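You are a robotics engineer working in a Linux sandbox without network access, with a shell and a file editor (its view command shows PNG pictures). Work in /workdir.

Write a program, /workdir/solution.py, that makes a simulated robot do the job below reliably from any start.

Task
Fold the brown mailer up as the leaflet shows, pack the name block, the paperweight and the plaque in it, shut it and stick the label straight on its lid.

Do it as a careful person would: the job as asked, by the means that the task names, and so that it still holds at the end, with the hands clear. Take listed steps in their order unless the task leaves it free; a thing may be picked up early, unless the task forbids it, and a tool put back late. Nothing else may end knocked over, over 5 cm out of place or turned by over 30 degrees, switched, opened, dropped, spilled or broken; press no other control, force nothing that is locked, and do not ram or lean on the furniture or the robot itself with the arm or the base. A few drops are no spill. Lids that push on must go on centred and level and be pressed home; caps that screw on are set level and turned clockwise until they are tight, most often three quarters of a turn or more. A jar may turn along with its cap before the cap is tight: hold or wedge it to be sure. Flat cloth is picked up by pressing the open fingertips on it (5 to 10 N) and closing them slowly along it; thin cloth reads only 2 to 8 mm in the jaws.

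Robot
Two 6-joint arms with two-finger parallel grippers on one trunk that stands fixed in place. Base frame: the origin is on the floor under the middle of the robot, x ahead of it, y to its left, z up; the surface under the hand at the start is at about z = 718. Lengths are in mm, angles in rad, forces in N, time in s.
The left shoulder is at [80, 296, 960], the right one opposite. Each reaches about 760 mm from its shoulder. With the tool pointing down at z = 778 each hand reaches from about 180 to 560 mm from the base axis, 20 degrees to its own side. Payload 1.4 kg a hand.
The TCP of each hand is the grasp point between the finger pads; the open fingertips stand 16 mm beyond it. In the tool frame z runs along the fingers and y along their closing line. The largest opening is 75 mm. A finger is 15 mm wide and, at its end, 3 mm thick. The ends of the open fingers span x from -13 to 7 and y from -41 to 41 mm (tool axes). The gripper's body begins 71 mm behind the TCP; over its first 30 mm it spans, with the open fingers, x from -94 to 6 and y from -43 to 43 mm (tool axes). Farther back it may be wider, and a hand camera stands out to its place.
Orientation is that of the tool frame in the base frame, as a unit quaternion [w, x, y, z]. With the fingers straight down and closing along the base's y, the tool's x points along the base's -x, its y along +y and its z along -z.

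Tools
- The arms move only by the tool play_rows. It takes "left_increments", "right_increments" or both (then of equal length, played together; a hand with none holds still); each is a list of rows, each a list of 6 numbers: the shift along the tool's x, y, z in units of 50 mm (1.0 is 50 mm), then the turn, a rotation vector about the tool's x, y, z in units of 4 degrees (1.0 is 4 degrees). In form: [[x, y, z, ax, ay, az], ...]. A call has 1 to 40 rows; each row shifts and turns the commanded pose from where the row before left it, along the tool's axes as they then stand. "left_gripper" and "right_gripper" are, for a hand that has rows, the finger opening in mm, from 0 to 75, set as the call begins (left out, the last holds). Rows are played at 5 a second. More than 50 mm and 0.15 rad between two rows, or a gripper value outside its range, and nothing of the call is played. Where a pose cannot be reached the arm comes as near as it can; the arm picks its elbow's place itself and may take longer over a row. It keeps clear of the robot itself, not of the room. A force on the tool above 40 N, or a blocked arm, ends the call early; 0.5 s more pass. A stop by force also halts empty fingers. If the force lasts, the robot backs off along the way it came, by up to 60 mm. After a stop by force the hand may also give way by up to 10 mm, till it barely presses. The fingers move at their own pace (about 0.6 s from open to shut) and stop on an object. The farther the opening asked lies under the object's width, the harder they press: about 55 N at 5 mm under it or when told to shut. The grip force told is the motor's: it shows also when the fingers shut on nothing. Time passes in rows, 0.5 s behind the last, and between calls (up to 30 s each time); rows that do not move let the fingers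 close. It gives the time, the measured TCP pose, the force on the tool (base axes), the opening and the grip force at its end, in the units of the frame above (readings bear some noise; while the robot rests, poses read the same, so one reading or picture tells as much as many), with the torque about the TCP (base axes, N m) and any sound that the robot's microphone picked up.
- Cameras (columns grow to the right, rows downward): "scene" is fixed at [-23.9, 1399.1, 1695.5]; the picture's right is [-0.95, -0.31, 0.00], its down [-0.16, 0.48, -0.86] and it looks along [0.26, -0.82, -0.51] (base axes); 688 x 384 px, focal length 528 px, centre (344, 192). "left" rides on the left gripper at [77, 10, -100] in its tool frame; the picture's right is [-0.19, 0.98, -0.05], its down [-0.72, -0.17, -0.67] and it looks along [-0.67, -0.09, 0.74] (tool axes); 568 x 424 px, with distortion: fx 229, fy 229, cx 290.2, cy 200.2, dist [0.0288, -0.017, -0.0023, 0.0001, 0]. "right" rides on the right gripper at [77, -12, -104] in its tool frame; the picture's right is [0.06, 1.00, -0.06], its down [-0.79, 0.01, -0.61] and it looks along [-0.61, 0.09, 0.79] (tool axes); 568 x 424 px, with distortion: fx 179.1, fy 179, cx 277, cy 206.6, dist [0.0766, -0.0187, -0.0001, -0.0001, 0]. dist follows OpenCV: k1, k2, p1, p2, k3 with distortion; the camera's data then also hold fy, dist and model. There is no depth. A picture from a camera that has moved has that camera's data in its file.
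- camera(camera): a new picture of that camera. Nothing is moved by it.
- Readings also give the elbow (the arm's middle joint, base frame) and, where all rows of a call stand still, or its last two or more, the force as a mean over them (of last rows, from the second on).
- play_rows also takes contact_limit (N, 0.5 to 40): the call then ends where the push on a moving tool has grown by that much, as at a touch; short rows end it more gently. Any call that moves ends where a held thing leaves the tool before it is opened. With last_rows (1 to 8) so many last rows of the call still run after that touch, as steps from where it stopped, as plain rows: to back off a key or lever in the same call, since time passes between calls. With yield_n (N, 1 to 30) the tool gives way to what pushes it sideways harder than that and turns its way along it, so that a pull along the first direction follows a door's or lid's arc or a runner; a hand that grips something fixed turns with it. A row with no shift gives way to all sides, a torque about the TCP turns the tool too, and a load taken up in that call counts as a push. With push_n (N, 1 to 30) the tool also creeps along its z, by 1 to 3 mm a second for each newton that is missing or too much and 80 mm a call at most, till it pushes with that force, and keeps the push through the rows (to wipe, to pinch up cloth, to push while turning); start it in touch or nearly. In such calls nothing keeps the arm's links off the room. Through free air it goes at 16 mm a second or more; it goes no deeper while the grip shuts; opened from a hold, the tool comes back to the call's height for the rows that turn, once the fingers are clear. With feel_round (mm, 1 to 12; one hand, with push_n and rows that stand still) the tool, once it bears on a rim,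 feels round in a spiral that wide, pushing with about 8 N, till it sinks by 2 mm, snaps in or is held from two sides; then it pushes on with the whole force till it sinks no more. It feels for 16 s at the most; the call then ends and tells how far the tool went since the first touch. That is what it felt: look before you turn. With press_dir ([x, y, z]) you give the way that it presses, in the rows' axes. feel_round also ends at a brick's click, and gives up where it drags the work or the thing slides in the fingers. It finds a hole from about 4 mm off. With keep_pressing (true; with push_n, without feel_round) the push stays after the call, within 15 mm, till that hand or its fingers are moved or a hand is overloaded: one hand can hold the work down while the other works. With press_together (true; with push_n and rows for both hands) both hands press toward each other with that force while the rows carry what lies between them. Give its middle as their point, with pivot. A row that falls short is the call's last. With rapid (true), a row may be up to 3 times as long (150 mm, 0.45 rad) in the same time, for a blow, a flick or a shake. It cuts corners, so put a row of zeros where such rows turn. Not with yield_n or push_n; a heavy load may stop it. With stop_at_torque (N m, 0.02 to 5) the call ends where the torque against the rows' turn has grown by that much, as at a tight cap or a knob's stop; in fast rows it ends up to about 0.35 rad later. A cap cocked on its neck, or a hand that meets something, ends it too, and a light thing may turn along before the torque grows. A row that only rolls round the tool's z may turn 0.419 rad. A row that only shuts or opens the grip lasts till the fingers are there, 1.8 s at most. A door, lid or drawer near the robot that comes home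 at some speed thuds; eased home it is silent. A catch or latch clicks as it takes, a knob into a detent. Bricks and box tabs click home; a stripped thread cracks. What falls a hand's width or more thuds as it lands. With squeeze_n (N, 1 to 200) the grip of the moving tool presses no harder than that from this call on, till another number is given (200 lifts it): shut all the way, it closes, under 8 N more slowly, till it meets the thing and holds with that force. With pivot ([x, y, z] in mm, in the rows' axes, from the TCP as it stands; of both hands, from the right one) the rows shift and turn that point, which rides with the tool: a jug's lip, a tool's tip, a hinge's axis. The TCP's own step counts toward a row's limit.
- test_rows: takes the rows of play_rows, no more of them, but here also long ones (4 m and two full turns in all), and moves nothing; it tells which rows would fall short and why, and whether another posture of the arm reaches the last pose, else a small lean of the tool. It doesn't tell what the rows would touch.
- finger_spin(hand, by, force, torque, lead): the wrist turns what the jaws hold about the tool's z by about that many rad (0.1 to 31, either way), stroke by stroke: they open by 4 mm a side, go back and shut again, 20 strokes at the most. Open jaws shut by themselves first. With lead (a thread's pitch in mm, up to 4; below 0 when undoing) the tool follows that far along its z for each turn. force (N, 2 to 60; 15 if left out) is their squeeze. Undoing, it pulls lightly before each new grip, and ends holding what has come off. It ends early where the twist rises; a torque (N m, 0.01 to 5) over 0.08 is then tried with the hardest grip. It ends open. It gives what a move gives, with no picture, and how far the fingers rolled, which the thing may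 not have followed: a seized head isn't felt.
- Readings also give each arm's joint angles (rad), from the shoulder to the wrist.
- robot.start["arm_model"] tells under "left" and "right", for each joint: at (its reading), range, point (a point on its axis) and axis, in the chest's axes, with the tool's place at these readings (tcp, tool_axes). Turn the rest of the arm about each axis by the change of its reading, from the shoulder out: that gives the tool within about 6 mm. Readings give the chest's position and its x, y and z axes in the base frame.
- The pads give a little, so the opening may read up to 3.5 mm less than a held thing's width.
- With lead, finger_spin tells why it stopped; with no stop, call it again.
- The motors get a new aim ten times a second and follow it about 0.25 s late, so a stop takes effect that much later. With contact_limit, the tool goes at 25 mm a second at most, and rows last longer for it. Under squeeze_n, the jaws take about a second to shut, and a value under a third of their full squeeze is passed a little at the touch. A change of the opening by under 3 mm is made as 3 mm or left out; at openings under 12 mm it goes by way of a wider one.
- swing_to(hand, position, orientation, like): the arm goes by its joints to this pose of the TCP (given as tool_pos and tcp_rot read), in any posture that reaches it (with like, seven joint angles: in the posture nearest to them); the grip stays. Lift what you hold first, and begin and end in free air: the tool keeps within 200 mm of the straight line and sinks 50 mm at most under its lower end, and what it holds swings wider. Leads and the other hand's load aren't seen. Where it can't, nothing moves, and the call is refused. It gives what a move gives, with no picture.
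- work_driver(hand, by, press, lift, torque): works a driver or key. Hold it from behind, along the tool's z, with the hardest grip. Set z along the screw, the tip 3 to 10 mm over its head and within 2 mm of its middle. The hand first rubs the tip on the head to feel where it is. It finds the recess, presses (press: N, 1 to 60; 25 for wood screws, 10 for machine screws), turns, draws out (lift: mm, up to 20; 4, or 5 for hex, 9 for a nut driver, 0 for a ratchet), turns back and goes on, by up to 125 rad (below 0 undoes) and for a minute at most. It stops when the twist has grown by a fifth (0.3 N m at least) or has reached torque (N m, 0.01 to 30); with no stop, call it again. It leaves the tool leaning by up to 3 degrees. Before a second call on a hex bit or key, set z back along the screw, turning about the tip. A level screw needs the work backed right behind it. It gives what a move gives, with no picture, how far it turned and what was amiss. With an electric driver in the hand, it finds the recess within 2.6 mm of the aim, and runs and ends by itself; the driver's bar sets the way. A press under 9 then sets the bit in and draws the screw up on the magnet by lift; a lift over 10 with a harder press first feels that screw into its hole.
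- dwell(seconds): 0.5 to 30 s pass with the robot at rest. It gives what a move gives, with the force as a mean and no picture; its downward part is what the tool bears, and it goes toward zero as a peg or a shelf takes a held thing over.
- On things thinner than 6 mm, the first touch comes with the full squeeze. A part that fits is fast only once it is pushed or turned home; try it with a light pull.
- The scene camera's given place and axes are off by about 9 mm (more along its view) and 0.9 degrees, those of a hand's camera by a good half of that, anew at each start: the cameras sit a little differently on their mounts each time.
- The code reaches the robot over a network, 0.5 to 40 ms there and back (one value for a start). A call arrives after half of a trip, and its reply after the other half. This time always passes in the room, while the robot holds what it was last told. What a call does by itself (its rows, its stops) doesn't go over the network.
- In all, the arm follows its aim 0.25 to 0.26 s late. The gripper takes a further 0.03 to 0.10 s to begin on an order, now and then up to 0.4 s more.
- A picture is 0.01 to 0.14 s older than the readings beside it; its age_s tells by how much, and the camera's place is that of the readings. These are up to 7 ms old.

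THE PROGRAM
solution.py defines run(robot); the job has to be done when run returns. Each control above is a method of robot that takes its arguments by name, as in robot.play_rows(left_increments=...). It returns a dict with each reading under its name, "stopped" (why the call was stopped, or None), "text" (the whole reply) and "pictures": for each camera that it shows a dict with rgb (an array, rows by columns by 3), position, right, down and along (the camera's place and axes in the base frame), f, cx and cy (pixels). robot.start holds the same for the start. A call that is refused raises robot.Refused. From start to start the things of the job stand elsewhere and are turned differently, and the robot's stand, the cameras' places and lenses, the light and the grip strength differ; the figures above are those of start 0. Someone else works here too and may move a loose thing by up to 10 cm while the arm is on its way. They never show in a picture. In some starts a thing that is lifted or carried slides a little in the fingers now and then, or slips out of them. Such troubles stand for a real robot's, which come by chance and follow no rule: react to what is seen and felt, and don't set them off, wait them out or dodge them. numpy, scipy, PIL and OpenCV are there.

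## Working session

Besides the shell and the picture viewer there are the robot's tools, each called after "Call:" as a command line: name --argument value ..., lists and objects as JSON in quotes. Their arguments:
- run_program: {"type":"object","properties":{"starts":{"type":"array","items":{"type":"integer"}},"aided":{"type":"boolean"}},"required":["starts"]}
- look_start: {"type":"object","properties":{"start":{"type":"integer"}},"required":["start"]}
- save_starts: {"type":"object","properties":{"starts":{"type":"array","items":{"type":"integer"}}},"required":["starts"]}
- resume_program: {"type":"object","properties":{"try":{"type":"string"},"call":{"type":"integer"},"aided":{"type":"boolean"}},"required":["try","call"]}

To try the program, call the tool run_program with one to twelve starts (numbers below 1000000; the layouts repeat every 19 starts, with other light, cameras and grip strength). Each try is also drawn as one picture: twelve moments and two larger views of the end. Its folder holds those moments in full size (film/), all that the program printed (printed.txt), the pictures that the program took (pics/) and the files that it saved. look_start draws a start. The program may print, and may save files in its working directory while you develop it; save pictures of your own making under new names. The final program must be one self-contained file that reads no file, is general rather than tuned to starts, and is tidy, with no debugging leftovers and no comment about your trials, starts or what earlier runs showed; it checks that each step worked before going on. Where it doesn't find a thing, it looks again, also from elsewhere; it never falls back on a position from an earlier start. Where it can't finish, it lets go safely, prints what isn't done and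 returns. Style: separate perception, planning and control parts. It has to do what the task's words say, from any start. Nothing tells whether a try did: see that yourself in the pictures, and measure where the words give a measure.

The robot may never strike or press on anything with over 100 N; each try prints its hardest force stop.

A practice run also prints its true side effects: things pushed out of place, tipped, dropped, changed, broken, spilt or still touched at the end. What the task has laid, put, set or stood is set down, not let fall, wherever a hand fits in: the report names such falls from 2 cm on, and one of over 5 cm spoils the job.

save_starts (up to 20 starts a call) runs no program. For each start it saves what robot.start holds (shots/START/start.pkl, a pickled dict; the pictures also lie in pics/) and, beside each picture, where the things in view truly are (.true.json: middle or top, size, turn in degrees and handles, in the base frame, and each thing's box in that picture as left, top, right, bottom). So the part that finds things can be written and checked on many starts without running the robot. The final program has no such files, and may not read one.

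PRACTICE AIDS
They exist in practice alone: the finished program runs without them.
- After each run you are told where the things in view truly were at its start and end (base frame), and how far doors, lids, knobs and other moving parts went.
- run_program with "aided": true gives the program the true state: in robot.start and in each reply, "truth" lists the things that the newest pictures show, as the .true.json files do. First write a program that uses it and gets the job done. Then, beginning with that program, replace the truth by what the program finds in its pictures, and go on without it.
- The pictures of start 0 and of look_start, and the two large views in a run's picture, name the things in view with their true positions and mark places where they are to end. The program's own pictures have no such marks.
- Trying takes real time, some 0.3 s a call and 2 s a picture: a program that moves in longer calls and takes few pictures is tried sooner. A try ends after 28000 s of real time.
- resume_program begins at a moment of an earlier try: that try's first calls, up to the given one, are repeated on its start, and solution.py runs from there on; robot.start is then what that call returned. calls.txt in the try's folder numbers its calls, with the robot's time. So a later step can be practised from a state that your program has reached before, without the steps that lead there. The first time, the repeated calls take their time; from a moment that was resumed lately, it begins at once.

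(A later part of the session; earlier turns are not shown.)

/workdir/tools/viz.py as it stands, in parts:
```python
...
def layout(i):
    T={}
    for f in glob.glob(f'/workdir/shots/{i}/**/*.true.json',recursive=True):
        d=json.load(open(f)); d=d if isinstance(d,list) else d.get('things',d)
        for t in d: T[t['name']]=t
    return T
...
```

```bash
cd /workdir; cat src/folds.py src/steps.py
```

```text
from hands import *

# ======================================================================================================
# Control: what a hand does to the mailer, in the mailer's frame and for its right side
# ======================================================================================================

PRY_GAP, CREASE_TIME = 40, 8


def at(point, R, force=(0, 0, 0), offset=0):
    return Key(tool_at(np.asarray(point, float), R, offset), np.asarray(force, float))


def raised(key, height):
    return Key(shift(0, 0, height) @ key.pose)


def backed(key, distance):
    return Key(key.pose @ shift(0, 0, -distance))


def bearing(key, newtons):
    return Key(key.pose, -newtons * Z)


def across(toward, lean, camera, tilt):
    """A tool that closes along an azimuth and leans that way, then tilts toward its camera (1: at the left)."""
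    return leaning(toward, lean, toward + 90 * camera) @ turn(1, -tilt * DEG)


class Crease:
    """Puts a fingertip on the outer face of a panel that hinges on the floor."""

    def __init__(self, name, along, camera, tilt):
        self.outward, self.camera, self.tilt = PANELS[name].outward, camera, tilt
        self.origin = PANELS[name].hinge + along * abs(np.cross(Z, self.outward))

    def key(self, fold, radius, lean, gap=0, push=0, lift=0, down=0, above=0):
        out, normal = (np.cos(a * DEG) * self.outward + np.sin(a * DEG) * Z for a in (fold, fold + 90))
        R = across(np.arctan2(self.outward[1], self.outward[0]) / DEG, lean, self.camera, self.tilt)
        return at(self.origin + radius * out - HALF_CARD * normal + above * Z, R,
                  lift * normal - push * out - down * Z, self.camera * (gap / 2 if gap else -2.5))


def pin(hand, point, R, force, gap=0):
    key = at((*point, HALF_CARD)[:3], R)
    hand.reach(raised(key, 30), gap)
    hand.look()
    hand.go(raised(key, 5), key, bearing(key, force))


def grip_wall(hand, point, R, force):
    key = at(point, R)
    hand.reach(raised(key, 45), 32)
    hand.look()
    hand.go(key)
    hand.grip(40, 1, 14)
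    hand.go(bearing(key, force))


def grip_ears(hand, lean):
    """Pinches the ends of both ears and presses them down, which pulls the front and back wall upright."""
    if hand.angles['back'] < 77:
        def on_ear(fold, force=0):
            T = about(PANELS['back'].hinge, X, fold - 90) @ at((85, 17, 12), leaning(-90, 40, -90)).pose
            return Key(T, -force * Z)

        hand.reach(backed(on_ear(hand.angles['back']), 60), 24)
        hand.look()
        hand.go(on_ear(hand.angles['back']))
        hand.grip(20, 1, 9)
        hand.go(on_ear(84, 4), on_ear(93, 4), on_ear(95, 8), hold=10)
        hand.go(on_ear(93))
        hand.go(gap=24, hold=2)
    else:
        hand.reach(at((85, 0, 68), leaning(-90, lean, -90)), 30)
        hand.look()
    key = at((85, 5, 8), leaning(-90, lean, -90))
    hand.go(raised(key, 9))
    hand.grip(22, 1, 9)
    hand.go(*(bearing(raised(key, height), force)
              for height, force in ((8, 5), (6, 9), (4, 13), (2, 13), (0, 13), (0, 13), (0, 7))), hold=1)
    hand.go(gap=0, hold=1, squeeze_n=200)


def pry(hand, crease, radius, angle, leans, pushes, lift, bow=0):
    """Lifts a flat panel by the friction of one finger pad on its cut edge."""
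    def key(fold=0, out=0, **load):
        share = fold / angle
        return crease.key(fold, radius + out - bow * share ** 2, np.interp(share, (0, 1), leans), PRY_GAP, **load)

    hand.reach(key(out=9, above=30), PRY_GAP)
    hand.look()
    hand.go(key(out=8, above=7), key(out=7, above=1.5), key(out=7, down=7), hold=1)
    hand.feel_height()
    hand.go(key(out=7, down=2), *(key(push=push, down=2 + .3 * push) for push in np.linspace(0, pushes[0], 3)),
            hold=1, braced=True)
    folds = np.r_[np.arange(3) / radius / DEG, np.linspace(4 / radius / DEG, angle, 10)]
    hand.go(*(key(fold, push=np.interp(fold, (0, angle), pushes), lift=lift * min(1, fold / 15)) for fold in folds),
            braced=True)
    miss = norm(hand.miss())
    hand.go(key(angle), key(angle * .7), key(angle * .4), key(angle * .4, 14), braced=True)
    hand.expect(miss < 14, 'the finger slipped off the edge')


def pry_front(hand, tilt):
    crease = Crease('front', 40, 1, tilt)
    if hand.angles['front'] < 5:
        pry(hand, crease, 54, 30, (7, 7), (14, 14), 4)
    pry(hand, crease, 54, 64, (18, 33), (9, 3), 3.5)


def fold_front(hand, tilt):
    def key(fold, lift=0):
        return crease.key(fold, 45, np.interp(fold, (70, 140), (50, 40)), lift=lift)

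    crease, rest = Crease('front', 40, 1, tilt), hand.angles['front']
    hand.reach(crease.key(max(rest - 25, 0), 85, 50, above=25), 0)
    hand.look()
    hand.go(crease.key(max(rest - 12, 8), 62, 50), *(key(fold, 5) for fold in np.linspace(rest, 144, 14)))
    hand.wait(CREASE_TIME + 2)
    hand.go(*map(key, range(140, 59, -20)), crease.key(40, 80, 50))


def fold_back(hand, tilt):
    """Lifts the lid's far edge, slips in under it, and pushes the back wall over."""
    def key(fold, radius, torque=0):
        return crease.key(fold, radius, np.interp(fold, (70, 140), (55, 10)), lift=torque / radius)

    crease, rest = Crease('back', 10, -1, tilt), hand.angles['back']
    if rest + hand.angles['lid'] < 6:
        pry(hand, crease, 207, 36, (20, 20), (7, 6), 1.2, bow=5)
        hand.go(crease.key(0, 224, 50, above=30), gap=0)
    else:
        hand.reach(crease.key(0, 224, 50, above=30), 0)
        hand.look()
    if rest < 15:
        hand.go(crease.key(0, 218, 50, above=12), crease.key(0, 213, 50, above=4),
                crease.key(0, 203, 50, push=1, above=4), crease.key(2, 195, 50, push=3, above=4),
                crease.key(8, 180, 55, push=2))
    hand.go(*(key(fold, np.interp(fold, (55, 70, 90, 105, 120), (180, 160, 80, 57, 52)), 240)
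              for fold in (*range(20, 140, 10), 143)), step=20)
    hand.wait(CREASE_TIME + 2)
    hand.go(*(key(fold, 55) for fold in range(140, 59, -20)), crease.key(30, 130, 52))


def fold_ear(hand, end, R):
    name = f'right {end} ear'

    def key(fold, radius=36, off=5, load=0):
        T = panel_frame(name, {**hand.angles, name: fold})
        y = PANELS[end].outward[1] * np.interp(fold, (45, 90, 140), (80, 69, 62))
        return at(apply(T, (85 + radius, y, -off)), R, load * T[:3, 2])

    hand.reach(key(0, 40, 18), 0)
    hand.look()
    hand.go(*(key(fold, load=min(2.5, fold / 15)) for fold in (*range(0, 136, 15), 143)))
    hand.wait(CREASE_TIME)
    hand.go(*map(key, range(130, 39, -15)))


def raise_side(hand, tilt):
    crease = Crease('right outer', -27, -1, tilt)
    if hand.angles['right outer'] < 5:
        pry(hand, crease, 116.5, 45, (12, 12), (7, 4.5), 1.5)
        hand.go(crease.key(0, 134, 40, above=40), gap=0)
    else:
        hand.reach(crease.key(0, 134, 40, above=40), 0)
        hand.look()
    hand.go(crease.key(0, 132, 50, above=15), crease.key(0, 127, 50, above=6),
            crease.key(0, 110, 50, push=1, above=6), crease.key(10, 100, 50, push=1),
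            *(crease.key(fold, 100, np.interp(fold, (40, 80), (50, 30)), lift=1.5) for fold in (20, 35, 50, 65)))


def fold_side(hand, tilt, lean):
    """Raises the side, rolls it over the ears with one finger, and pinches it till its tabs click."""
    def key(x, z, gap, inward=0, down=0, toward=-90):
        return at((x, -3, z), leaning(toward, lean, -90), (-inward, 0, -down), gap / 2 + 1.5)

    raise_side(hand, tilt)
    hand.go(key(100, 98, 0, 1.5, toward=-55), squeeze_n=200)
    hand.go(key(76, 98, 50, 2, toward=-70), key(58, 88, 50, 2, 2), key(50, 72, 50, 2, 3), key(48, 59, 50, 0, 4),
            key(50, 42, 50, 0, 4), gap=50)
    for x, z, gap, down in ((55.5, 33, 38, 4), (64, 22, 27, 4), (74, 15, 16, 3), (80, 13, 6, 3)):
        hand.go(key(x, z, gap, 0, down), gap=gap, hold=1)
    hand.go(key(69, 15, 30), gap=30, hold=3)
    hand.go(key(69, 70, 30))
    hand.go(key(79, 66, 0), gap=0, hold=2)
    hand.go(key(79, 57, 0), key(79, 57, 0, 0, 16), hold=2)


def bend_by_grip(hand, keys, back, time):
    """Takes a flap by its faces at the first key, bends it through the others, and eases it back."""
    hand.reach(backed(keys[0], 50), 30)
    hand.look()
    hand.go(keys[0])
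    hand.grip(35, 1, 9)
    hand.go(*keys, hold=1)
    hand.wait(time)
    hand.go(*back)
    hand.go(gap=30, hold=2)
    hand.go(backed(back[-1], 50))


def bend_wing(hand, slant):
    def key(fold):
        T = panel_frame('right wing', {**hand.angles, 'right wing': fold})
        return Key(T @ tool_at(np.array([101, 160.5, 0]), axes(-heading(90 - slant), X)))

    bend_by_grip(hand, [key(fold) for fold in np.linspace(hand.angles['right wing'], 100, 11)],
                 [key(fold) for fold in range(90, 54, -7)], 5)


def crimp_wing(hand, lean):
    """Straddles the lid from the side, which sweeps the wing in, and squeezes the two together."""
    def key(gap, inward=34, off=2, push=0):
        point = apply(panel_frame('lid', hand.angles), (77 - inward, 153.5, -off))
        return at(point, leaning(0, lean, 0), -push * X, -gap / 2)

    hand.reach(key(38, -48, 8), 38)
    hand.look()
    hand.go(*(key(38, inward, 7, 4) for inward in (-10, 10, 34)), step=12, hold=1)
    for gap in (24, 14):
        hand.go(key(gap), gap=gap, hold=3, squeeze_n=20)
    hand.wait(CREASE_TIME)
    hand.go(key(66, 34, 7), gap=66, hold=2)
    hand.go(key(66, -25, 7), step=15)


def bend_tuck(hand, slant):
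    def key(lid, tuck, down=0):
        T = panel_frame('tuck', {**hand.angles, 'lid': lid, 'tuck': tuck})
        return Key(T @ tool_at(np.array([45, 242, 0]), axes(-heading(90 - slant), X)), -down * Z)

    bend_by_grip(hand, [key(hand.angles['lid'], hand.angles['tuck']), key(-8, 45), key(-15, 85, 2), key(-28, 104, 3)],
                 [key(-22, 80), key(-16, 62)], CREASE_TIME)


def shut_lid(hand, tilt):
    """Cradles the corner of lid and tuck flap between the fingers, and leads the flap in behind the front."""
    def key(fold, load, gap=33):
        pitch = max(0, fold - 33) if gap == 33 else 0
        behind = gap * np.sin((23 + fold - pitch) * DEG) / np.sin(113 * DEG) - 2.3 if gap == 33 else 26
        point = apply(panel_frame('lid', {'back': 90, 'lid': fold}), (5, 212 - behind, -HALF_CARD))
        return at(point, across(-90, pitch, 1, tilt), (0, -.2 * load * (fold < 80), -load), -gap / 2)

    rest = min(hand.angles['lid'], 60)
    hand.reach(raised(key(rest - 3, 0), 45), 33)
    hand.look()
    hand.go(*(key(fold, 4) for fold in np.linspace(rest, 72, 12)), step=8)
    hand.go(key(74, 3, 42), gap=42, hold=1)
    hand.go(key(82, 3, 42), key(90, 3, 42), key(90, 8, 42), step=6, hold=1)
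    hand.expect(hand.miss()[2] < 8, 'the lid does not go down')
    hand.wait(CREASE_TIME)
from folds import *

# ======================================================================================================
# Planning: the steps of the leaflet, and the ways in which each can be done
# ======================================================================================================

Role = namedtuple('Role', 'hand mirror action')
Step = namedtuple('Step', 'name hinge least result ways')
Handle = namedtuple('Handle', 'role drag')


def roles(hand, mirror, action, *choices):
    """An action with every combination of its arguments, the preferred ones first."""
    def bound(arguments):
        return lambda actor: action(actor, *arguments)

    return [Role(hand, mirror, bound(arguments)) for arguments in product(*choices)]


def wall_ways(action, point, leans, force):
    """One hand works on the front or the back wall while the other pins the floor down."""
    ways = []
    for hand, mirror in product(HANDS, (1, -1)):
        holders = [role for camera in (1, -1) for role in roles(
            OTHER[hand], mirror, pin, [point], [across(-90, lean, camera, tilt) for lean, tilt in leans], [force])]
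        ways += product(roles(hand, mirror, action, (0, 15, 30)), holders)
    return ways


def side_steps(hand):
    """The steps for the side of the mailer that this hand has before it."""
    mirror, other = -SIDE[hand], OTHER[hand]
    on_floor = roles(other, -mirror, pin, [(25, 0)], [leaning(0, lean, 0) for lean in (35, 25, 45)], [10], [50])
    on_front = roles(other, -mirror, grip_wall, [(50, -53.5, 27)], [leaning(0, lean, 0) for lean in (45, 35, 55)], [9])
    on_side = (roles(other, -mirror, grip_ears, (35, 25)) if hand == 'right' else
               roles(other, -mirror, grip_wall, [(84.5, 0, 25)], [leaning(-90, lean, -90) for lean in (30, 20)], [7]))

    def step(name, part, least, result, action, choices, holders):
        return Step(name.format(hand), f'{hand} {part}', least, {f'{hand} {k}': v for k, v in result.items()},
                    list(product(roles(hand, mirror, action, *choices), holders)))

    return ([step(f'fold the {{}} {end} ear', f'{end} ear', 66, {f'{end} ear': 80}, fold_ear,
                  ([end], [leaning(toward, 49, camera + roll) for roll in (0, 20)]), on_floor)
             for end, toward, camera in (('front', -10, -125), ('back', -30, -133))],
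            [step('roll the {} side in', 'inner', 75, {'outer': 90, 'top': 90, 'inner': 90, 'front ear': 89,
                                                      'back ear': 89}, fold_side, ((0, 15), (28, 20)), on_side)],
            [step('bend the {} wing', 'wing', 35, {'wing': 55}, bend_wing, [(50, 65)], on_front),
             step('crimp the {} wing', 'wing', 84, {'wing': 92}, crimp_wing, [(55, 65)], on_front)])


def leaflet_steps():
    tilts = (0, 20, 40)
    steps = [Step('pry the front wall up', 'front', 11, {'front': 20},
                  wall_ways(pry_front, (40, 30), list(product((-20, -8), tilts)), 22)),
             Step('fold the back wall', 'back', 68, {'back': 81, 'lid': 15},
                  wall_ways(fold_back, (10, -38), list(product([52], (0, 15, 30))), 18)),
             Step('fold the front wall', 'front', 72, {'front': 83},
                  wall_ways(fold_front, (40, 14), list(product([0], (20, 35, 50))), 18))]
    for right, left in zip(side_steps('right'), side_steps('left')):
        steps += right + left
    tuck_ways = [way for hand in HANDS for way in product(
        roles(hand, -SIDE[hand], bend_tuck, (45, 60)),
        roles(OTHER[hand], SIDE[hand], grip_wall, [(50, -53.5, 27)], [leaning(0, lean, 0) for lean in (45, 55)], [9]))]
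    return steps + [Step('bend the tuck flap', 'tuck', 45, {'tuck': 58, 'lid': -4}, tuck_ways),
                    Step('shut the lid', 'lid', 85, {'lid': 92, 'tuck': 88},
                         [(role,) for hand in HANDS for role in roles(hand, -SIDE[hand], shut_lid, (15, 30))])]


def handles(angles):
    """The holds by which one hand can move the mailer; drag tells how hard they make it to turn on the spot."""
    def pressing(point, towards, drag):
        return [Handle(role, drag) for hand, mirror in product(HANDS, (1, -1)) for role in roles(
            hand, mirror, pin, [point], [leaning(toward, lean, toward) for lean in (12, 32) for toward in towards],
            [16], [75])]

    if angles['lid'] > 60:
        return pressing((0, 0, 55), (0, -45, -90, 45), 350)
    if angles['front'] > 60:
        return [Handle(role, 0) for hand, mirror in product(HANDS, (1, -1)) for role in roles(
            hand, mirror, grip_wall, [apply(panel_frame('front', angles), (30, -81, 0))],
            [across(-90, 92 - angles['front'], 1, tilt) for tilt in (0, 20, 40)], [0])]
    holds = pressing((176, 0), (0, 25, -25, 180), 110) + pressing((115, 0), (0, 25, -25, 180), 120)
    if angles['back'] + angles['lid'] < 5:
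        holds += pressing((0, 81), (90, 65, -65, -90), 250) + pressing((0, 236), (90, 70, -70, -90), 180)
        holds += pressing((0, 0), (0, 45, -45), 350)
    return holds
```

```bash
cd /workdir; cat src/planner.py tools/harness.py tools/viz.py tools/t_plan.py
```

```text
from steps import *

# ======================================================================================================
# Planning: where the mailer has to lie for each step, and how it gets there
# ======================================================================================================

PLACES = grid(np.arange(220, 561, 20), np.arange(-260, 261, 20), np.arange(-180, 180, 10))
PLACE_STEP, PLACE_UNITS = PLACES[1, 1, 1] - PLACES[0, 0, 0], np.array([1, 1, 200 * DEG])
NEIGHBOURS = grid(*[(-1, 0, 1)] * 3)
STRIDES = norm(NEIGHBOURS * PLACE_STEP * PLACE_UNITS)
AMPLE, MOVE_COST, NEVER = 20, 200, 1e6


class Ghost:
    """Stands in for a hand, and only notes where an action would take it."""

    def __init__(self, angles):
        self.angles, self.track, self.gap = angles, [], 0

    def reach(self, key, gap=None):
        self.go(key, gap=gap)

    def go(self, *keys, gap=None, **_):
        self.gap = self.gap if gap is None else gap
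        self.track += [(key, self.gap) for key in keys]

    def grip(self, *_):
        self.gap = 0

    def miss(self):
        return np.zeros(3)

    def __getattr__(self, _):
        return lambda *_: None


def rehearse(role, angles):
    """The keys of a role that differ enough to need a check each, with the fingers' gap; the last one first."""
    ghost = Ghost(angles if role.mirror > 0 else swap_sides(angles))
    role.action(ghost)
    traits = np.array([np.r_[apply(key.pose, [fingertip(), -WRIST_TO_TCP]).ravel(), 4 * key.force, gap]
                       for key, gap in ghost.track])
    chosen = [len(traits) - 1]
    while (distance := norm(traits[:, None] - traits[chosen]).min(1)).max() > 35:
        chosen.append(distance.argmax())
    return [ghost.track[i] for i in chosen]


class Planner:
    def __init__(self, scene):
        self.scene, self.belief = scene, scene.belief
        self.known_maps = {}

    def role_ease(self, role, angles, origins):
        """The room to spare (mm; below 0: impossible) for a role at many origins, and its postures there."""
        ease, postures = np.full(len(origins), float(AMPLE)), []
        offsets, fixtures = self.belief.state[ARM[role.hand][:6]] * DEG, self.scene.fixtures()
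        for key, gap in rehearse(role, angles):
            live, q = ease > 0, np.zeros((len(origins), 6))
            T, force = placed(key, origins[live], role.mirror)
            q[live], margin = inverse(role.hand, T)
            asked = loaded(role.hand, q[live], force) - offsets
            margin = np.minimum(margin, np.minimum(asked - LIMITS[0], LIMITS[1] - asked).min(-1) - .03)
            tips = apply(T, [fingertip()])[:, 0]
            borne = np.where(tips[:, 2] < self.belief.table + 5, self.scene.over_table(tips) - 8 - gap / 2, AMPLE)
            ease[live] = np.min([ease[live], 150 * margin, borne], 0)
            postures.append((q, gap))
        for q, gap in postures:
            live = ease > 0
            centres, radii = balls(role.hand, q[live], gap)
            above = (centres[..., 2] - radii)[:, 2 * len(FINGER_BALLS):].min(-1) - self.belief.table
            ease[live] = np.min([ease[live], clearance(centres, radii, fixtures) - 5, 3 * above], 0)
        return ease, postures

    def way_eases(self, ways, angles, origins, enough=np.inf):
        """The room to spare for each way (one role, or a worker and a holder) at each origin."""
        known = {role: self.role_ease(role, angles, origins) for role in {role for way in ways for role in way}}
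        eases = np.array([np.min([known[role][0] for role in way], 0) for way in ways])
        served = np.zeros(len(origins), bool)
        for ease, (worker, *holders) in zip(eases, ways):
            ease[served] = 0
            for holder, (q, gap) in product(holders, known[worker][1]):
                live, (held, held_gap) = ease > 0, known[holder][1][0]
                if live.any():
                    distance = apart(balls(worker.hand, q[live], gap), balls(holder.hand, held[live], held_gap))
                    ease[live] = np.minimum(ease[live], 3 * distance)
            served |= ease > enough
        return eases

    def best_way(self, ways, tried):
        """The easiest way as things stand now, or None; ways that have been tried count for less."""
        eases = self.way_eases(ways, self.belief.angles, self.belief.box[None])[:, 0]
        merit = np.where(eases > 0, eases - [6 * tried[way] for way in ways], -NEVER)
        return ways[merit.argmax()] if eases.max() > 0 else None

    def mailer_rim(self, places, angles):
        points = folded(panel_frames(np.eye(4), angles), EDGE_PANEL, EDGE_POINT)[EDGE_BEYOND < 0]
        return apply(level(places, self.belief.box[2, 3]), points[::4])

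    def maps(self, step, angles):
        """For all places: the mailer's distance from fixtures and from falling, and whether the step is easy."""
        if step.name not in self.known_maps:
            boxes = level(PLACES, self.belief.box[2, 3])
            room = np.minimum(clearance(self.mailer_rim(PLACES, angles), 0, self.scene.fixtures()),
                              self.scene.over_table(apply(boxes, corners(np.array([150, 90, 0])))).min(-1))
            easy = room > 10
            easy[room > 10] = self.way_eases(step.ways, angles, boxes[room > 10], 6).max(0) > 6
            self.known_maps[step.name] = room, easy
        return self.known_maps[step.name]

    def mailer_path(self, steps):
        """Places from the present one to one that suits the first step and, as far as may be, the others."""
        angles, stages = self.belief.angles, []
        for step in steps:
            stages.append(self.maps(step, angles))
            angles = {**angles, **step.result}
        rim_points = self.mailer_rim(PLACES, self.belief.angles)
        crowding = sum(clearance(rim_points, 0, [item]) < 15 for item in self.scene.item_solids())
        ahead = np.zeros(PLACES.shape[:3])
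        for room, easy in reversed(stages):
            doubt = 1 - ndimage.uniform_filter(easy.astype(float), 3, mode=('constant', 'constant', 'wrap'))
            there = ahead + np.where(easy, 300 * doubt + 2 * np.clip(35 - room, 0, None), NEVER)
            toll = 25 * crowding + 10 * np.clip(20 - room, 0, None) + 1
            toll[[0, -1]] = toll[:, [0, -1]] = NEVER
            via = there
            for _ in range(40):
                via = np.minimum(via, ndimage.grey_erosion(via + toll, structure=-STRIDES, mode='wrap'))
            ahead = np.minimum(there, via + MOVE_COST) - there.min()
        if not stages[0][1].any():
            raise Setback(f'there is no room to {steps[0].name}')
        return self.descend(via, toll)

    def descend(self, cost, toll):
        start = self.belief.state[PLACE]
        offsets = PLACES - start
        offsets[..., 2] = wrap(offsets[..., 2])
        cell = np.array(np.unravel_index(norm(offsets * PLACE_UNITS).argmin(), cost.shape))
        path, moves = [start + offsets[tuple(cell)]], NEIGHBOURS.reshape(-1, 3).astype(int)
        while True:
            around = tuple(((cell + moves) % cost.shape).T)
            onward = (cost + toll)[around] + STRIDES.ravel()
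            if onward.min() > cost[tuple(cell)] + .01:
                break
            cell = (cell + moves[onward.argmin()]) % cost.shape
            path.append(path[-1] + moves[onward.argmin()] * PLACE_STEP)
        path = np.array([start, *path[1:-1], path[-1]])
        path[1:-1] = (path[:-2] + path[1:-1] + path[2:]) / 3
        return resample(path, norm(np.diff(path, axis=0) * PLACE_UNITS), 12)

    def best_handle(self, path, tried):
        """The hold by which the mailer gets farthest along a path, and that part of the path."""
        boxes, angles = level(path, self.belief.box[2, 3]), self.belief.angles
        options = []
        for number, handle in enumerate(handles(angles)):
            ease = self.role_ease(handle.role, angles, boxes)[0]
            count = np.r_[ease > 3, False].argmin()
            if count > 1:
                tips = placed(rehearse(handle.role, angles)[0][0], boxes[:count], handle.role.mirror).pose[:, :3, 3]
                twist = handle.drag * abs(np.diff(path[:count, 2])) * DEG
                grip = np.minimum(1, (norm(np.diff(tips, axis=0)) + 1) / (twist + 1)).sum()
                options.append((grip * .6 ** tried[number] + ease[:count].min() / AMPLE, number, handle, count))
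        if not options:
            raise Setback('neither hand can move the mailer')
        _, number, handle, count = max(options, key=lambda option: option[0])
        tried[number] += 1
        return handle, path[:count]

    def items_in_the_way(self, way, path):
        """The loose things that the hands or the mailer would touch."""
        angles, boxes = self.belief.angles, level(path, self.belief.box[2, 3])
        swept = [balls(role.hand, q, gap) for role in way for q, gap in self.role_ease(role, angles, boxes)[1]]
        names = []
        for name, item in zip(self.scene.items, self.scene.item_solids()):
            distances = clearance(self.mailer_rim(path, angles), 0, [item])
            if distances.min() < min(distances[0] - 5, 8) or min(clearance(*arm, [item]).min() for arm in swept) < 5:
                names.append(name)
        return names
"""development only: logs calls, saves observations"""
import sys,pickle,os,time,json; sys.path.insert(0,'/workdir/src')
import numpy as np,cv2
np.set_printoptions(precision=1,suppress=True,linewidth=200)
SHORT={'front wall':'front','back wall':'back','lid':'lid','tuck flap':'tuck'}
for a in ('left ','right '):
    for u,w in {'front ear':'front ear','back ear':'back ear','lid wing':'wing','outer wall':'outer','wall top':'top','inner wall':'inner'}.items(): SHORT[a+u]=a+w
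def tight(o): return ' '.join(o.replace('. ',' ').replace('.]',']').split()).replace('[ ','[').replace(' ]',']').replace('-0 ','0 ')
class Spy:
    def __init__(s,robot,n=0):
        s.robot=robot; s.start=s.r=robot.start; s.Refused=robot.Refused; s.n=n; s.truth={}; s.fresh={}; s.note(s.r); s.tag=''; s.belief=None; s.f=open('log.txt','w'); os.makedirs('obs',exist_ok=True)
    def log(s,*a): print(tight(' '.join(map(str,a))),file=s.f,flush=True)
    def note(s,r):
        if 'truth' in r: s.fresh={SHORT.get(t['name'][13:],t['name']):t for t in r['truth']}; s.truth.update(s.fresh)
    def __getattr__(s,name):
        def f(**kw):
            s.n+=1; r=getattr(s.robot,name)(**kw); s.note(r)
            if 'clock' in r: s.r={k:v for k,v in r.items() if k not in('pictures','truth','text')}
            for l in r['text'].split('\n'):
                if not l.startswith(('clock','left_','right_','chest','taken','left joints','right joints')): s.log('>',s.n,l[:200])
            if name=='camera':
                h=kw['camera']; p=dict(r['pictures'][h]); p['rgb']=cv2.imencode('.jpg',np.asarray(p['rgb']),[cv2.IMWRITE_JPEG_QUALITY,98,cv2.IMWRITE_JPEG_SAMPLING_FACTOR,0x111111])[1]
                b=s.belief and (s.belief.state,s.belief.covariance)
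                pickle.dump((h,p,s.r,b,s.truth,list(s.fresh),s.tag),open('obs/%04d.pkl'%s.n,'wb'))
            elif getattr(s.__dict__.get('after'),'__call__',None): s.after(name,kw)
            return r
        return f
import sys,pickle,glob,time,json; sys.path.insert(0,'/workdir/src')
from belief import *
np.set_printoptions(precision=1,suppress=True,linewidth=200)
def layout(i):
    T={}
    for f in glob.glob(f'/workdir/shots/{i}/**/*.true.json',recursive=True):
        d=json.load(open(f)); d=d if isinstance(d,list) else d.get('things',d)
        for t in d: T[t['name']]=t
    return T
def draw(b,v,k=1.,text='',all=False):
    im=cv2.resize(v.rgb.astype(np.uint8),None,fx=k,fy=k,interpolation=cv2.INTER_CUBIC)
    e=outline(v,b.camera(v),panel_frames(b.box,b.angles))
    for p,o in zip(e.pixel,e.on_card): 
        x,y=np.round((p+.5)*k-.5).astype(int); im[y:y+2,x:x+2]=(255,0,0) if o else (0,0,255)
    im=np.ascontiguousarray(im[::-1,::-1]); cv2.putText(im,text,(3,16),0,.55,(255,0,0),2); return im
def sheet(ims,cols,name='a'):
    h=max(i.shape[0] for i in ims); w=max(i.shape[1] for i in ims); rows=-(-len(ims)//cols); o=np.zeros((rows*h,cols*w,3),np.uint8)
    for k,i in enumerate(ims): o[k//cols*h:k//cols*h+i.shape[0],k%cols*w:k%cols*w+i.shape[1]]=i
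    cv2.imwrite(f'/workdir/v/{name}.png',o[...,::-1])
def load(f):
    h,p,r,st,truth,fresh,tag=pickle.load(open(f,'rb')); p['rgb']=cv2.imdecode(p['rgb'],1); v=View(p,Reading(r,h)); b=Belief()
    if st: b.state,b.covariance=st[0].copy(),st[1].copy()
    v.b,v.truth,v.fresh,v.tag,v.n,v.r=b,truth,fresh,tag,int(f[-8:-4]),r; return v
def obs(run): return sorted(glob.glob(f'/workdir/runs/{run}/obs/*.pkl'))
SURVEYS=[d.split('/')[-1] for d in sorted(glob.glob('/workdir/runs/08[01]_start*'))]
def true_frame(t): return level([*t['centre'][:2],t['yaw']],t['centre'][2])
def gauge(b,truth): return b.box@inv(true_frame(truth['brown mailer']))
import sys,os; sys.path.insert(0,'/workdir/tools')
from viz import *
from planner import *
def scene(run):
    f=f'/tmp/scene_{run}.pkl'
    if os.path.exists(f): return pickle.load(open(f,'rb'))
    V=[load(f) for f in obs(run)[:19]]; sc=Scene(V[18].b); sc.find_fixtures(V[:8]); [sc.find_item(n,V[:8]) for n in ITEMS]; pickle.dump(sc,open(f,'wb')); return sc
PX=lambda p:np.c_[(700-p[:,1])/3.5,(900-p[:,0])/3.5].astype(np.int32)
def base(sc):
    im=np.full((240,400,3),255,np.uint8); cv2.polylines(im,[PX(sc.table)],True,(0,0,0))
    for T,h in sc.fixtures()+sc.item_solids(): cv2.polylines(im,[cv2.convexHull(PX(apply(T,grid(*[(-1,1)]*3).reshape(-1,3)*h)))],True,(90,90,90))
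    return im
if __name__=='__main__':
  ims=[]
  for run in (SURVEYS+['082_start46'])[int(sys.argv[1])::2]:
    sc=scene(run); b=sc.belief; P=Planner(sc); S=leaflet_steps(); im=base(sc); t=time.time(); o=run[4:]; cols=iter([(255,0,0),(0,160,0),(0,0,255),(200,0,200)]*5)
    def dots(c):
        for p in PX(apply(b.box,folded(panel_frames(np.eye(4),b.angles),EDGE_PANEL,EDGE_POINT)[EDGE_BEYOND<0])): im[p[1]:p[1]+1,p[0]:p[0]+1]=c
    dots((200,150,0))
    try:
      for i,s in enumerate(S):
        for k in range(5):
            if P.best_way(s.ways,Counter()): break
            path=P.mailer_path(S[i:]); h,part=P.best_handle(path,Counter()); its=P.items_in_the_way([h.role],part)
            o+=f' | {i}:{part[-1].round().astype(int).tolist()} {len(part)}/{len(path)} {h.role.hand[0]}{h.drag} {[n[:3] for n in its]}'; b.state[PLACE]=part[-1]; dots(next(cols))
            for n in its: del sc.items[n]
        for n,a in s.result.items(): b.state[FOLDS[HINGES.index(n)]]=a
    except Setback as e: o+=' '+str(e)
    print(o,round(time.time()-t),flush=True); ims.append(im)
  pickle.dump(ims,open(f'/tmp/ims{sys.argv[1]}.pkl','wb'))
```

View /workdir/start0/pics/000_scene.png

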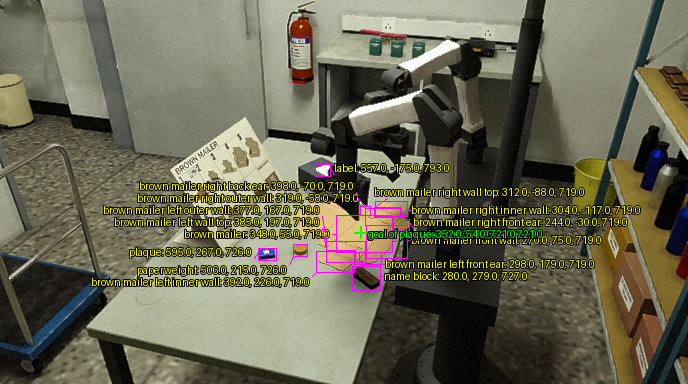

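```bash
cd /workdir; cat dev/slide_test.py; echo ------; cat runs/079_start8/solution.py; echo; echo -----; cat runs/077_start8/solution.py; ls runs | tail -30
```

```text
import sys; sys.path.insert(0,'/workdir/tools')
from harness import *
from motion import *
def run(robot):
    spy=Spy(robot); b=spy.belief=Belief(); arms=Arms(spy,b); t0=time.time()
    for h in HANDS:
        try: arms.synchronise(h)
        except Setback as e: print(e)
    V=[]; spy.tag='survey'
    for az,*pitch in ((-.25,-.1,1.85,1.42),(-.25,-.25,1.85,1.15),(.7,-.25,1.85,1.15),(.45,.15,1.55,1.42)):
        for h in HANDS: arms.travel(h,forward(h,np.array([-SIDE[h]*az,*pitch,0,0]))[0],75)
        for h in HANDS: V.append(arms.view(h)); b.see_fingertips(V[-1])
    f=b.discover_mailer(V[4:]); n=[b.refind_mailer(v,50,9) for v in V[::-1] if v is not f]
    def err():
        m=spy.truth['brown mailer']; e=b.state[PLACE]-[*m['centre'][:2],m['yaw']]; e[2]=wrap(e[2]); return np.r_[e,b.box[2,3]-m['centre'][2]]
    spy.log(n,err())
    t=spy.truth['label']; L=level([*t['centre'][:2],t['yaw']],t['centre'][2])
    S=[solid(L,(-60,-40,-76),(60,102,0)),solid(np.eye(4),(-900,-900,0),(900,900,b.table+18)),solid(np.eye(4),(570,-900,0),(900,900,1000))]
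    if 'leaflet' in spy.truth: t=spy.truth['leaflet']; S.append((level([*t['centre'][:2],t['yaw']],t['centre'][2]),np.array(t['size'])/2))
    arms.obstacles=lambda:S; rng=np.random.default_rng(0); spy.tag='cal'
    rest={h:forward(h,np.array([SIDE[h]*.1,-.25,1.85,1.3,0,0]))[0] for h in HANDS}
    arms.travel('right',rest['right'],75)
    for h in HANDS:
        c=apply(b.box,[0,50,0]); d=SHOULDER[h]-c; home=np.arctan2(d[1],d[0])/DEG
        T=np.array([tool_at(c+[*rng.normal(0,70,2),rng.uniform(70,130)],leaning(home+rng.uniform(-80,80),rng.uniform(0,50),home+rng.uniform(-90,90))) for _ in range(600)])
        q,m=inverse(h,T); v=V[h=='right']; px=np.array([v.project(t@v.mount,c) for t in T])
        ok=(m>.2)&(clearance(*balls(h,q,75),TRUNK+S)>30)&(abs(px-[284,130])<[130,70]).all(1)&(apart(balls(h,q,75),balls(OTHER[h],arms.reading[OTHER[h]].joints,75))>40)
        q,T=q[ok],T[ok]; got=[int(norm(q-q.mean(0)).argmin())]
        while len(got)<5: got.append(int(norm(q[:,None]-q[got]).min(1).argmax()))
        n=[]
        for i in sorted(got,key=lambda i:q[i,5]):
            arms.travel(h,T[i],75); v=arms.view(h); b.see_fingertips(v); n.append(b.see_mailer(v))
        spy.log(h,ok.sum(),n,err()); arms.travel(h,rest[h],75)
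    del S[2]
    S[1]=solid(np.eye(4),(-900,-900,0),(900,900,b.table))
    for d,F,mu,side in (((0,0,-25),14,.45,0),((0,0,25),14,.45,1),((50,0,0),14,.45,0),((-50,0,0),14,.55,0),((0,-40,0),14,.45,0),((0,40,0),14,.55,0),((40,-20,-20),18,.5,0),((-40,20,20),18,.5,1)):
        p0=b.state[PLACE].copy(); P=level(p0+np.linspace(0,1,10)[:,None]*d,b.box[2,3]); w=apply(P[5],[0,50,1.5]); h='left' if w[1]>0 else 'right'
        if side: w=min((apply(P[5],[k*115,0,1.5]) for k in (1,-1)),key=lambda p:abs(norm((p-SHOULDER[h])[:2])-400))
        v=SHOULDER[h]-w; az=np.arctan2(v[1],v[0])/DEG
        for le,ca in ((14,0),(14,-50*SIDE[h]),(28,0)):
            K=inv(P[5])@tool_at(w,leaning(az+ca,le,az+ca)); q,m=inverse(h,P@K)
            if m.min()>.15 and clearance(*balls(h,q,75),TRUNK+S[:1]+S[2:]).min()>20: break
        else: continue
        arms.travel(OTHER[h],rest[OTHER[h]],75); arms.travel(h,shift(0,0,25)@P[0]@K,75)
        m0=spy.truth['brown mailer']
        arms.play([{h:Key(shift(0,0,z)@P[0]@K,-f*Z)} for z,f in ((6,0),(0,0),(0,F))],hold=1)
        tip=lambda M:apply(M@K,[fingertip(-38),fingertip(38)])
        arms.play([{h:Key(M@K,F*(mu*unit(tip(N)-tip(O)).mean(0)-Z))} for M,O,N in zip(P,[P[0],*P],[*P[1:],P[-1]])],hold=1)
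        fz=arms.reading[h].force.round(); e=(apply(arms.pose(h),fingertip())-tip(P[-1]).mean(0)).round()
        arms.play([{h:Key(shift(0,0,z)@P[-1]@K)} for z in (0,5,70)]); spy.tag='slid'; v=arms.view(h); m1=spy.truth['brown mailer']
        b.doubt(PLACE,(30,30,15)); n=b.refind_mailer(v,50,25)
        spy.log(tight(f"slide {d} {F} {mu} {side} ca{ca} got {np.subtract(m1['centre'],m0['centre'])[:2]} {wrap(m1['yaw']-m0['yaw'])} F{fz} {e} {n}"))
    print(time.time()-t0)
------
import sys,time; sys.path.insert(0,'/workdir/dev')
from acts import *
def grip(tau,beta,side,y=-27,z=0):
    R=rot([-tau*DEG,0,0])@rot([0,0,beta*DEG])@axes_zx([0,1,0],[side,0,0]); return at([0,y,z],R)
def lab(c): t=c.truth['label']; print('   label',t['centre'],t['yaw'],t['tilt'],t['size'],t['foot_top_z'])
def run(robot):
    c=Ctl.load(robot,'078_start8/laid'); h='right'; M=sync(c); c.fails=0
    L=M@frame(p=[15,2,54.5]); P=lambda y,z:L@at([3,y,z],ori(180,30,180))
    c.go(left=P(22,20),lg=0); c.go(left=[P(22,0),(P(22,0),-7*Z)],hold=1); c.say('press',M=L); c.shot('left')
    c.go(right=L@grip(42,0,1,-25,12),rg=12,hold=3); c.shot('left'); lab(c)
    for y,z in ((-32,12),(-39,13),(-46,15),(-55,18),(-70,30)):
        c.go(right=L@grip(42,0,1,y,z),step=6,hold=1); c.say('away',h,L); c.shot('left'); lab(c)
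    c.mark('left')
    park(c,'right'); c.go(left=[P(22,0),P(22,30)]); c.shot('left'); lab(c)
    for y in (0,-27): c.go(left=[P(y,25),P(y,0),(P(y,0),-7*Z)],hold=2); c.go(left=[P(y,0),P(y,25)]); c.shot('left'); lab(c)
    c.say('end')

-----
import sys,time; sys.path.insert(0,'/workdir/dev')
from acts import *
def grip(tau,beta,side,y=-27,z=0):
    R=rot([-tau*DEG,0,0])@rot([0,0,beta*DEG])@axes_zx([0,1,0],[side,0,0]); return at([0,y,z],R)
def lab(c): t=c.truth['label']; print('   label',t['centre'],t['yaw'],t['tilt'],t['size'],t['foot_top_z'])
def run(robot):
    c=Ctl.load(robot,'075_start8/shut'); h='right'; M=sync(c)
    t=c.truth['label']; L=frame(rot([0,0,t['yaw']*DEG]),t['centre']); c.L=L
    c.things={'feeder':block(L,[-60,-18,-76],[60,102,0])}
    transit(c,'left',at([470,-130,830],ori(100,35,100)),75)
    transit(c,h,L@grip(27,0,1,-60,3),20); c.shot(h)
    c.go(right=L@grip(27,0,1,-27,-2),step=10,hold=1); c.shot(h); lab(c)
    c.go(rg=0,hold=4,squeeze_n=200); c.say('grip',h,L); c.shot(h); c.shot('left'); lab(c); c.mark('grip')
    for y,z in ((-32,8),(-40,20),(-55,35),(-80,50)):
        c.go(right=L@grip(27+z/4,0,1,y,z),step=6); c.say('pull',h,L); c.shot('left'); lab(c)
    c.shot(h); c.mark('lifted')
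069_start8
070_start8
071_start8
072_start8
073_start8
074_start8
075_start8
076_start6
076_start8
077_start8
078_start8
079_start8
080_start38
080_start41
081_start39
081_start40
081_start42
081_start43
081_start44
081_start47
081_start48
081_start50
081_start51
081_start52
081_start54
081_start56
082_start38
082_start43
082_start46
082_start48
```

```bash
cd /workdir; cat runs/078_start8/solution.py; cat runs/078_start8/printed.txt | cut -c1-220 | head -50; echo; cat runs/077_start8/printed.txt | cut -c1-220 | head -30; echo; cat runs/079_start8/printed.txt | cut -c1-200 | head -40
```

```text
import sys,time; sys.path.insert(0,'/workdir/dev')
from acts import *
def grip(tau,beta,side,y=-27,z=0):
    R=rot([-tau*DEG,0,0])@rot([0,0,beta*DEG])@axes_zx([0,1,0],[side,0,0]); return at([0,y,z],R)
def lab(c): t=c.truth['label']; print('   label',t['centre'],t['yaw'],t['tilt'],t['size'],t['foot_top_z'])
def run(robot):
    c=Ctl.load(robot,'077_start8/lifted'); h='right'; M=sync(c); c.fails=0
    L=M@frame(p=[15,2,54.5])
    transit(c,'left',M@at([-60,15,85],ori(180,30,180)),75)
    c.go(right=[L@grip(42,0,1,-15,80)]); c.shot('left'); lab(c)
    for y,z in ((-12,52),(-14,40),(-19,28),(-25,14),(-27,6)):
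        c.go(right=L@grip(42,0,1,y,z),step=6,hold=1); c.say('lay',h,L); c.shot('left'); lab(c)
    c.mark('laid')
    c.go(right=L@grip(42,0,1,-27,10),rg=12,hold=3); c.shot('left'); lab(c)
    for y,z in ((-35,14),(-45,20),(-60,35)):
        c.go(right=L@grip(42,0,1,y,z),step=6,hold=1); c.say('away',h,L); c.shot('left'); lab(c)
    c.mark('left')
   HANDS near -9 9 12
   label [387.0, -73.0, 845.0] -96.0 47 [60.0, 80.0, 0.0] [811.0, 879.0]
   HANDS near -11 3 6
256 lay: r[39.5 -13.1 66.1] d[-39.5 1.1 -14.1] F[22 -3 11] g0
   label [398.0, -61.0, 828.0] -98.0 43 [60.0, 80.0, 0.0] [798.0, 859.0]
   HANDS near -1 0 4
258 lay: r[36 -12.6 59.1] d[-36 -1.4 -19.1] F[21 -2 14] g0
   label [400.0, -57.0, 822.0] -99.0 41 [60.0, 80.0, 0.0] [794.0, 850.0]
   HANDS near 2 0 4
260 lay: r[33.9 -14 50.8] d[-33.9 -5 -22.8] F[19 -1 15] g0
   label [399.0, -55.0, 815.0] -100.0 39 [60.0, 80.0, 0.0] [788.0, 841.0]
   HANDS near 6 0 4
262 lay: r[30.7 -17.7 38.3] d[-30.7 -7.3 -24.3] F[21 -2 17] g0
   label [398.0, -51.0, 805.0] -101.0 34 [60.0, 80.0, 0.0] [782.0, 827.0]
264 lay: r[5.4 -28.3 11.3] d[-5.4 1.3 -5.3] F[3 0 2] g0
   label [390.0, -19.0, 789.0] -92.0 3 [60.0, 80.0, 0.0] [780.0, 798.0]
MARK laid 265
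   label [387.0, -18.0, 786.0] -93.0 3 [60.0, 80.0, 0.0] [780.0, 793.0]
268 away: r[3.5 -36.6 14.7] d[-3.5 1.6 -0.7] F[-1 2 -1] g12 box[-26 -20 -54] -90 t0
   label [379.0, -20.0, 788.0] -95.0 3 [60.0, 80.0, 0.0] [780.0, 796.0]
270 away: r[3.1 -46.9 21.3] d[-3.1 1.9 -1.3] F[-1 2 -2] g12 box[-22 -31 -51] -93 t2
   label [367.0, -21.0, 794.0] -98.0 3 [60.0, 80.0, 0.0] [783.0, 804.0]
272 away: r[1.4 -62.1 34.3] d[-1.4 2.1 0.7] F[-1 1 -2] g12 box[-14 -46 -41] -96 t9
   label [352.0, -22.0, 806.0] -101.0 9 [60.0, 80.0, 0.0] [793.0, 819.0]
MARK left 273

   > 236 left hand out of reach, approached as far as the arm can: row 28 (row 28: the arm would meet the other arm; short by 12.0 mm and 0.035 rad)
   apart 3.0
   > 237 right hand out of reach, approached as far as the arm can: row 1 (row 1: the arm would meet the other arm; short by 13.0 mm and 0.07 rad)
   apart 4.0
   label [549.0, -261.0, 800.0] -78.0 0 [60.0, 80.0, 0.0] [799.0, 800.0]
241 grip: r[0.2 -28.1 6.2] d[-0.2 1.1 -8.2] F[-1 -2 3] g0
   label [551.0, -261.0, 805.0] -78.0 0 [60.0, 80.0, 0.0] [799.0, 812.0]
MARK grip 243
244 pull: r[-0.3 -36.2 7.4] d[0.3 4.2 0.6] F[1 -0 -3] g0
   label [543.0, -262.0, 806.0] -78.0 0 [60.0, 80.0, 0.0] [799.0, 813.0]
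246 pull: r[0.2 -43.6 19.2] d[-0.2 3.6 0.8] F[0 2 -3] g0
   label [535.0, -264.0, 813.0] -78.0 17 [60.0, 80.0, 0.0] [799.0, 826.0]
248 pull: r[0.2 -60 34.2] d[-0.2 5 0.8] F[0 3 -2] g0
   label [516.0, -269.0, 821.0] -78.0 32 [60.0, 80.0, 0.0] [799.0, 842.0]
250 pull: r[1.4 -83.6 49] d[-1.4 3.6 1] F[0 3 -2] g0
   label [489.0, -275.0, 830.0] -78.0 44 [60.0, 80.0, 0.0] [803.0, 858.0]
MARK lifted 252

267 press: l[5.3 27.8 1.9] d[-2.3 -5.8 -1.9] F[-4 -3 20] g15 r[14 -19.8 10.8] d[-3.6 0.9 -4.8] F[3 0 2] g0 box[-16 -2 -54] -87 t0
   label [386.0, -17.0, 786.0] -93.0 3 [60.0, 80.0, 0.0] [780.0, 793.0]
271 away: r[2.6 -34.7 12.3] d[-2.6 2.7 -0.3] F[-2 1 -2] g12
   label [384.0, -17.0, 781.0] -93.0 3 [60.0, 80.0, 0.0] [780.0, 783.0]
273 away: r[0.9 -41.8 14.4] d[-0.9 2.8 -1.4] F[-1 2 -1] g12
   label [384.0, -17.0, 781.0] -93.0 3 [60.0, 80.0, 0.0] [780.0, 783.0]
275 away: r[1.5 -47.7 15.7] d[-1.5 1.7 -0.7] F[-1 2 -2] g12
   label [384.0, -17.0, 781.0] -93.0 3 [60.0, 80.0, 0.0] [780.0, 783.0]
277 away: r[0.7 -58.1 19.6] d[-0.7 3.1 -1.6] F[-1 2 -2] g12
   label [384.0, -17.0, 781.0] -93.0 3 [60.0, 80.0, 0.0] [780.0, 783.0]
279 away: r[1.1 -72.8 29.6] d[-1.1 2.8 0.4] F[-2 1 -2] g12
   label [384.0, -17.0, 781.0] -93.0 3 [60.0, 80.0, 0.0] [780.0, 783.0]
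MARK left 280
   label [384.0, -17.0, 781.0] -93.0 3 [60.0, 80.0, 0.0] [780.0, 783.0]
   label [384.0, -17.0, 781.0] -93.0 3 [60.0, 80.0, 0.0] [780.0, 783.0]
   label [384.0, -18.0, 781.0] -93.0 3 [60.0, 80.0, 0.0] [778.0, 783.0]
289 end: l[18.2 -26.7 78.9] d[-0.2 1.7 0.6] F[0 1 -3] g0 r[311.5 -95.5 159.4] d[-0.4 5.5 -1.3] F[-0 -0 -1] g12
```

```bash
cd /workdir; python - <<'E'
import sys; sys.path.insert(0,'tools')
from viz import *
for i in range(19):
    T=layout(i)
    print(i,*[f"{n[:5]} {np.round(T[n]['centre'][:2]).astype(int).tolist()} {T[n].get('yaw',0):.0f}" if n in T else n[:5]+' ?' for n in ('brown mailer','name block','paperweight','plaque','label')], [k for k in T if not k.startswith(('brown','name b','paperw','plaque','label','goal'))])
E
```

```text
0 brown [348, 55] -104 name  [280, 279] -32 paper [506, 215] 172 plaqu [595, 267] -151 label [557, -175] -118 []
1 brown [268, 51] -99 name  [263, 327] -121 paper [461, 191] -138 plaqu [355, 290] -44 label [353, -410] -89 []
2 brown [346, 165] -51 name  [196, 552] 126 paper [304, 385] -175 plaqu [305, 564] 176 label [355, -132] -42 []
3 brown [435, -40] -28 name  [375, 213] 95 paper [597, 316] -91 plaqu [504, 346] 166 label [477, -305] -62 []
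4 brown [338, 125] -86 name  [283, 359] -179 paper [490, 408] 7 plaqu [638, 377] -77 label [514, -128] -102 []
5 brown [424, 35] -129 name  [550, 258] -27 paper [452, 266] 74 plaqu [660, 200] -131 label [504, -354] -87 []
6 brown [243, -30] -91 name  [233, 241] -6 paper [455, 175] 85 plaqu [366, 205] 28 label [338, -445] -71 []
7 brown [394, 45] -142 name  [310, 250] 92 paper [392, 348] -152 plaqu [484, 423] 45 label [491, -299] -91 []
8 brown [458, 58] 168 name  [267, 302] 65 paper [361, 422] -68 plaqu [478, 274] -171 label [549, -261] -78 []
9 brown [341, -165] 79 name  [319, 81] -119 paper [553, -99] 153 plaqu [508, -57] 48 label [108, -501] -112 ['leaflet']
10 brown [321, -77] -104 name  [330, 171] -35 paper [588, -34] -159 plaqu [451, 144] 52 label [234, -475] -115 []
11 brown [315, -92] -105 name  [281, 161] 94 paper [530, 44] -143 plaqu [645, 91] -23 label [280, -502] -77 []
12 brown [511, 172] 162 name  [329, 469] -57 paper [412, 360] 90 plaqu [491, 343] 74 label [506, -257] -57 []
13 brown [316, 127] -135 name  [207, 340] 72 paper [376, 382] -75 plaqu [269, 448] 128 label [390, -197] -90 []
14 brown [410, 15] -104 name  [585, 172] 44 paper [419, 371] -82 plaqu [430, 281] -94 label [569, -254] -50 []
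15 brown [473, -41] 144 name  [279, 285] 45 paper [367, 245] 34 plaqu [454, 275] 29 label [497, -376] -52 []
16 brown [401, -133] -79 name  [513, 178] -80 paper [637, 142] 123 plaqu [483, 74] 59 label [480, -420] -111 []
17 brown [451, -50] -25 name  [403, 373] -93 paper [505, 316] 33 plaqu [351, 282] 152 label [560, -261] -78 []
18 brown [326, -6] -51 name  [236, 461] 154 paper [545, 282] 81 plaqu [437, 247] -67 label [526, -283] -121 []
```

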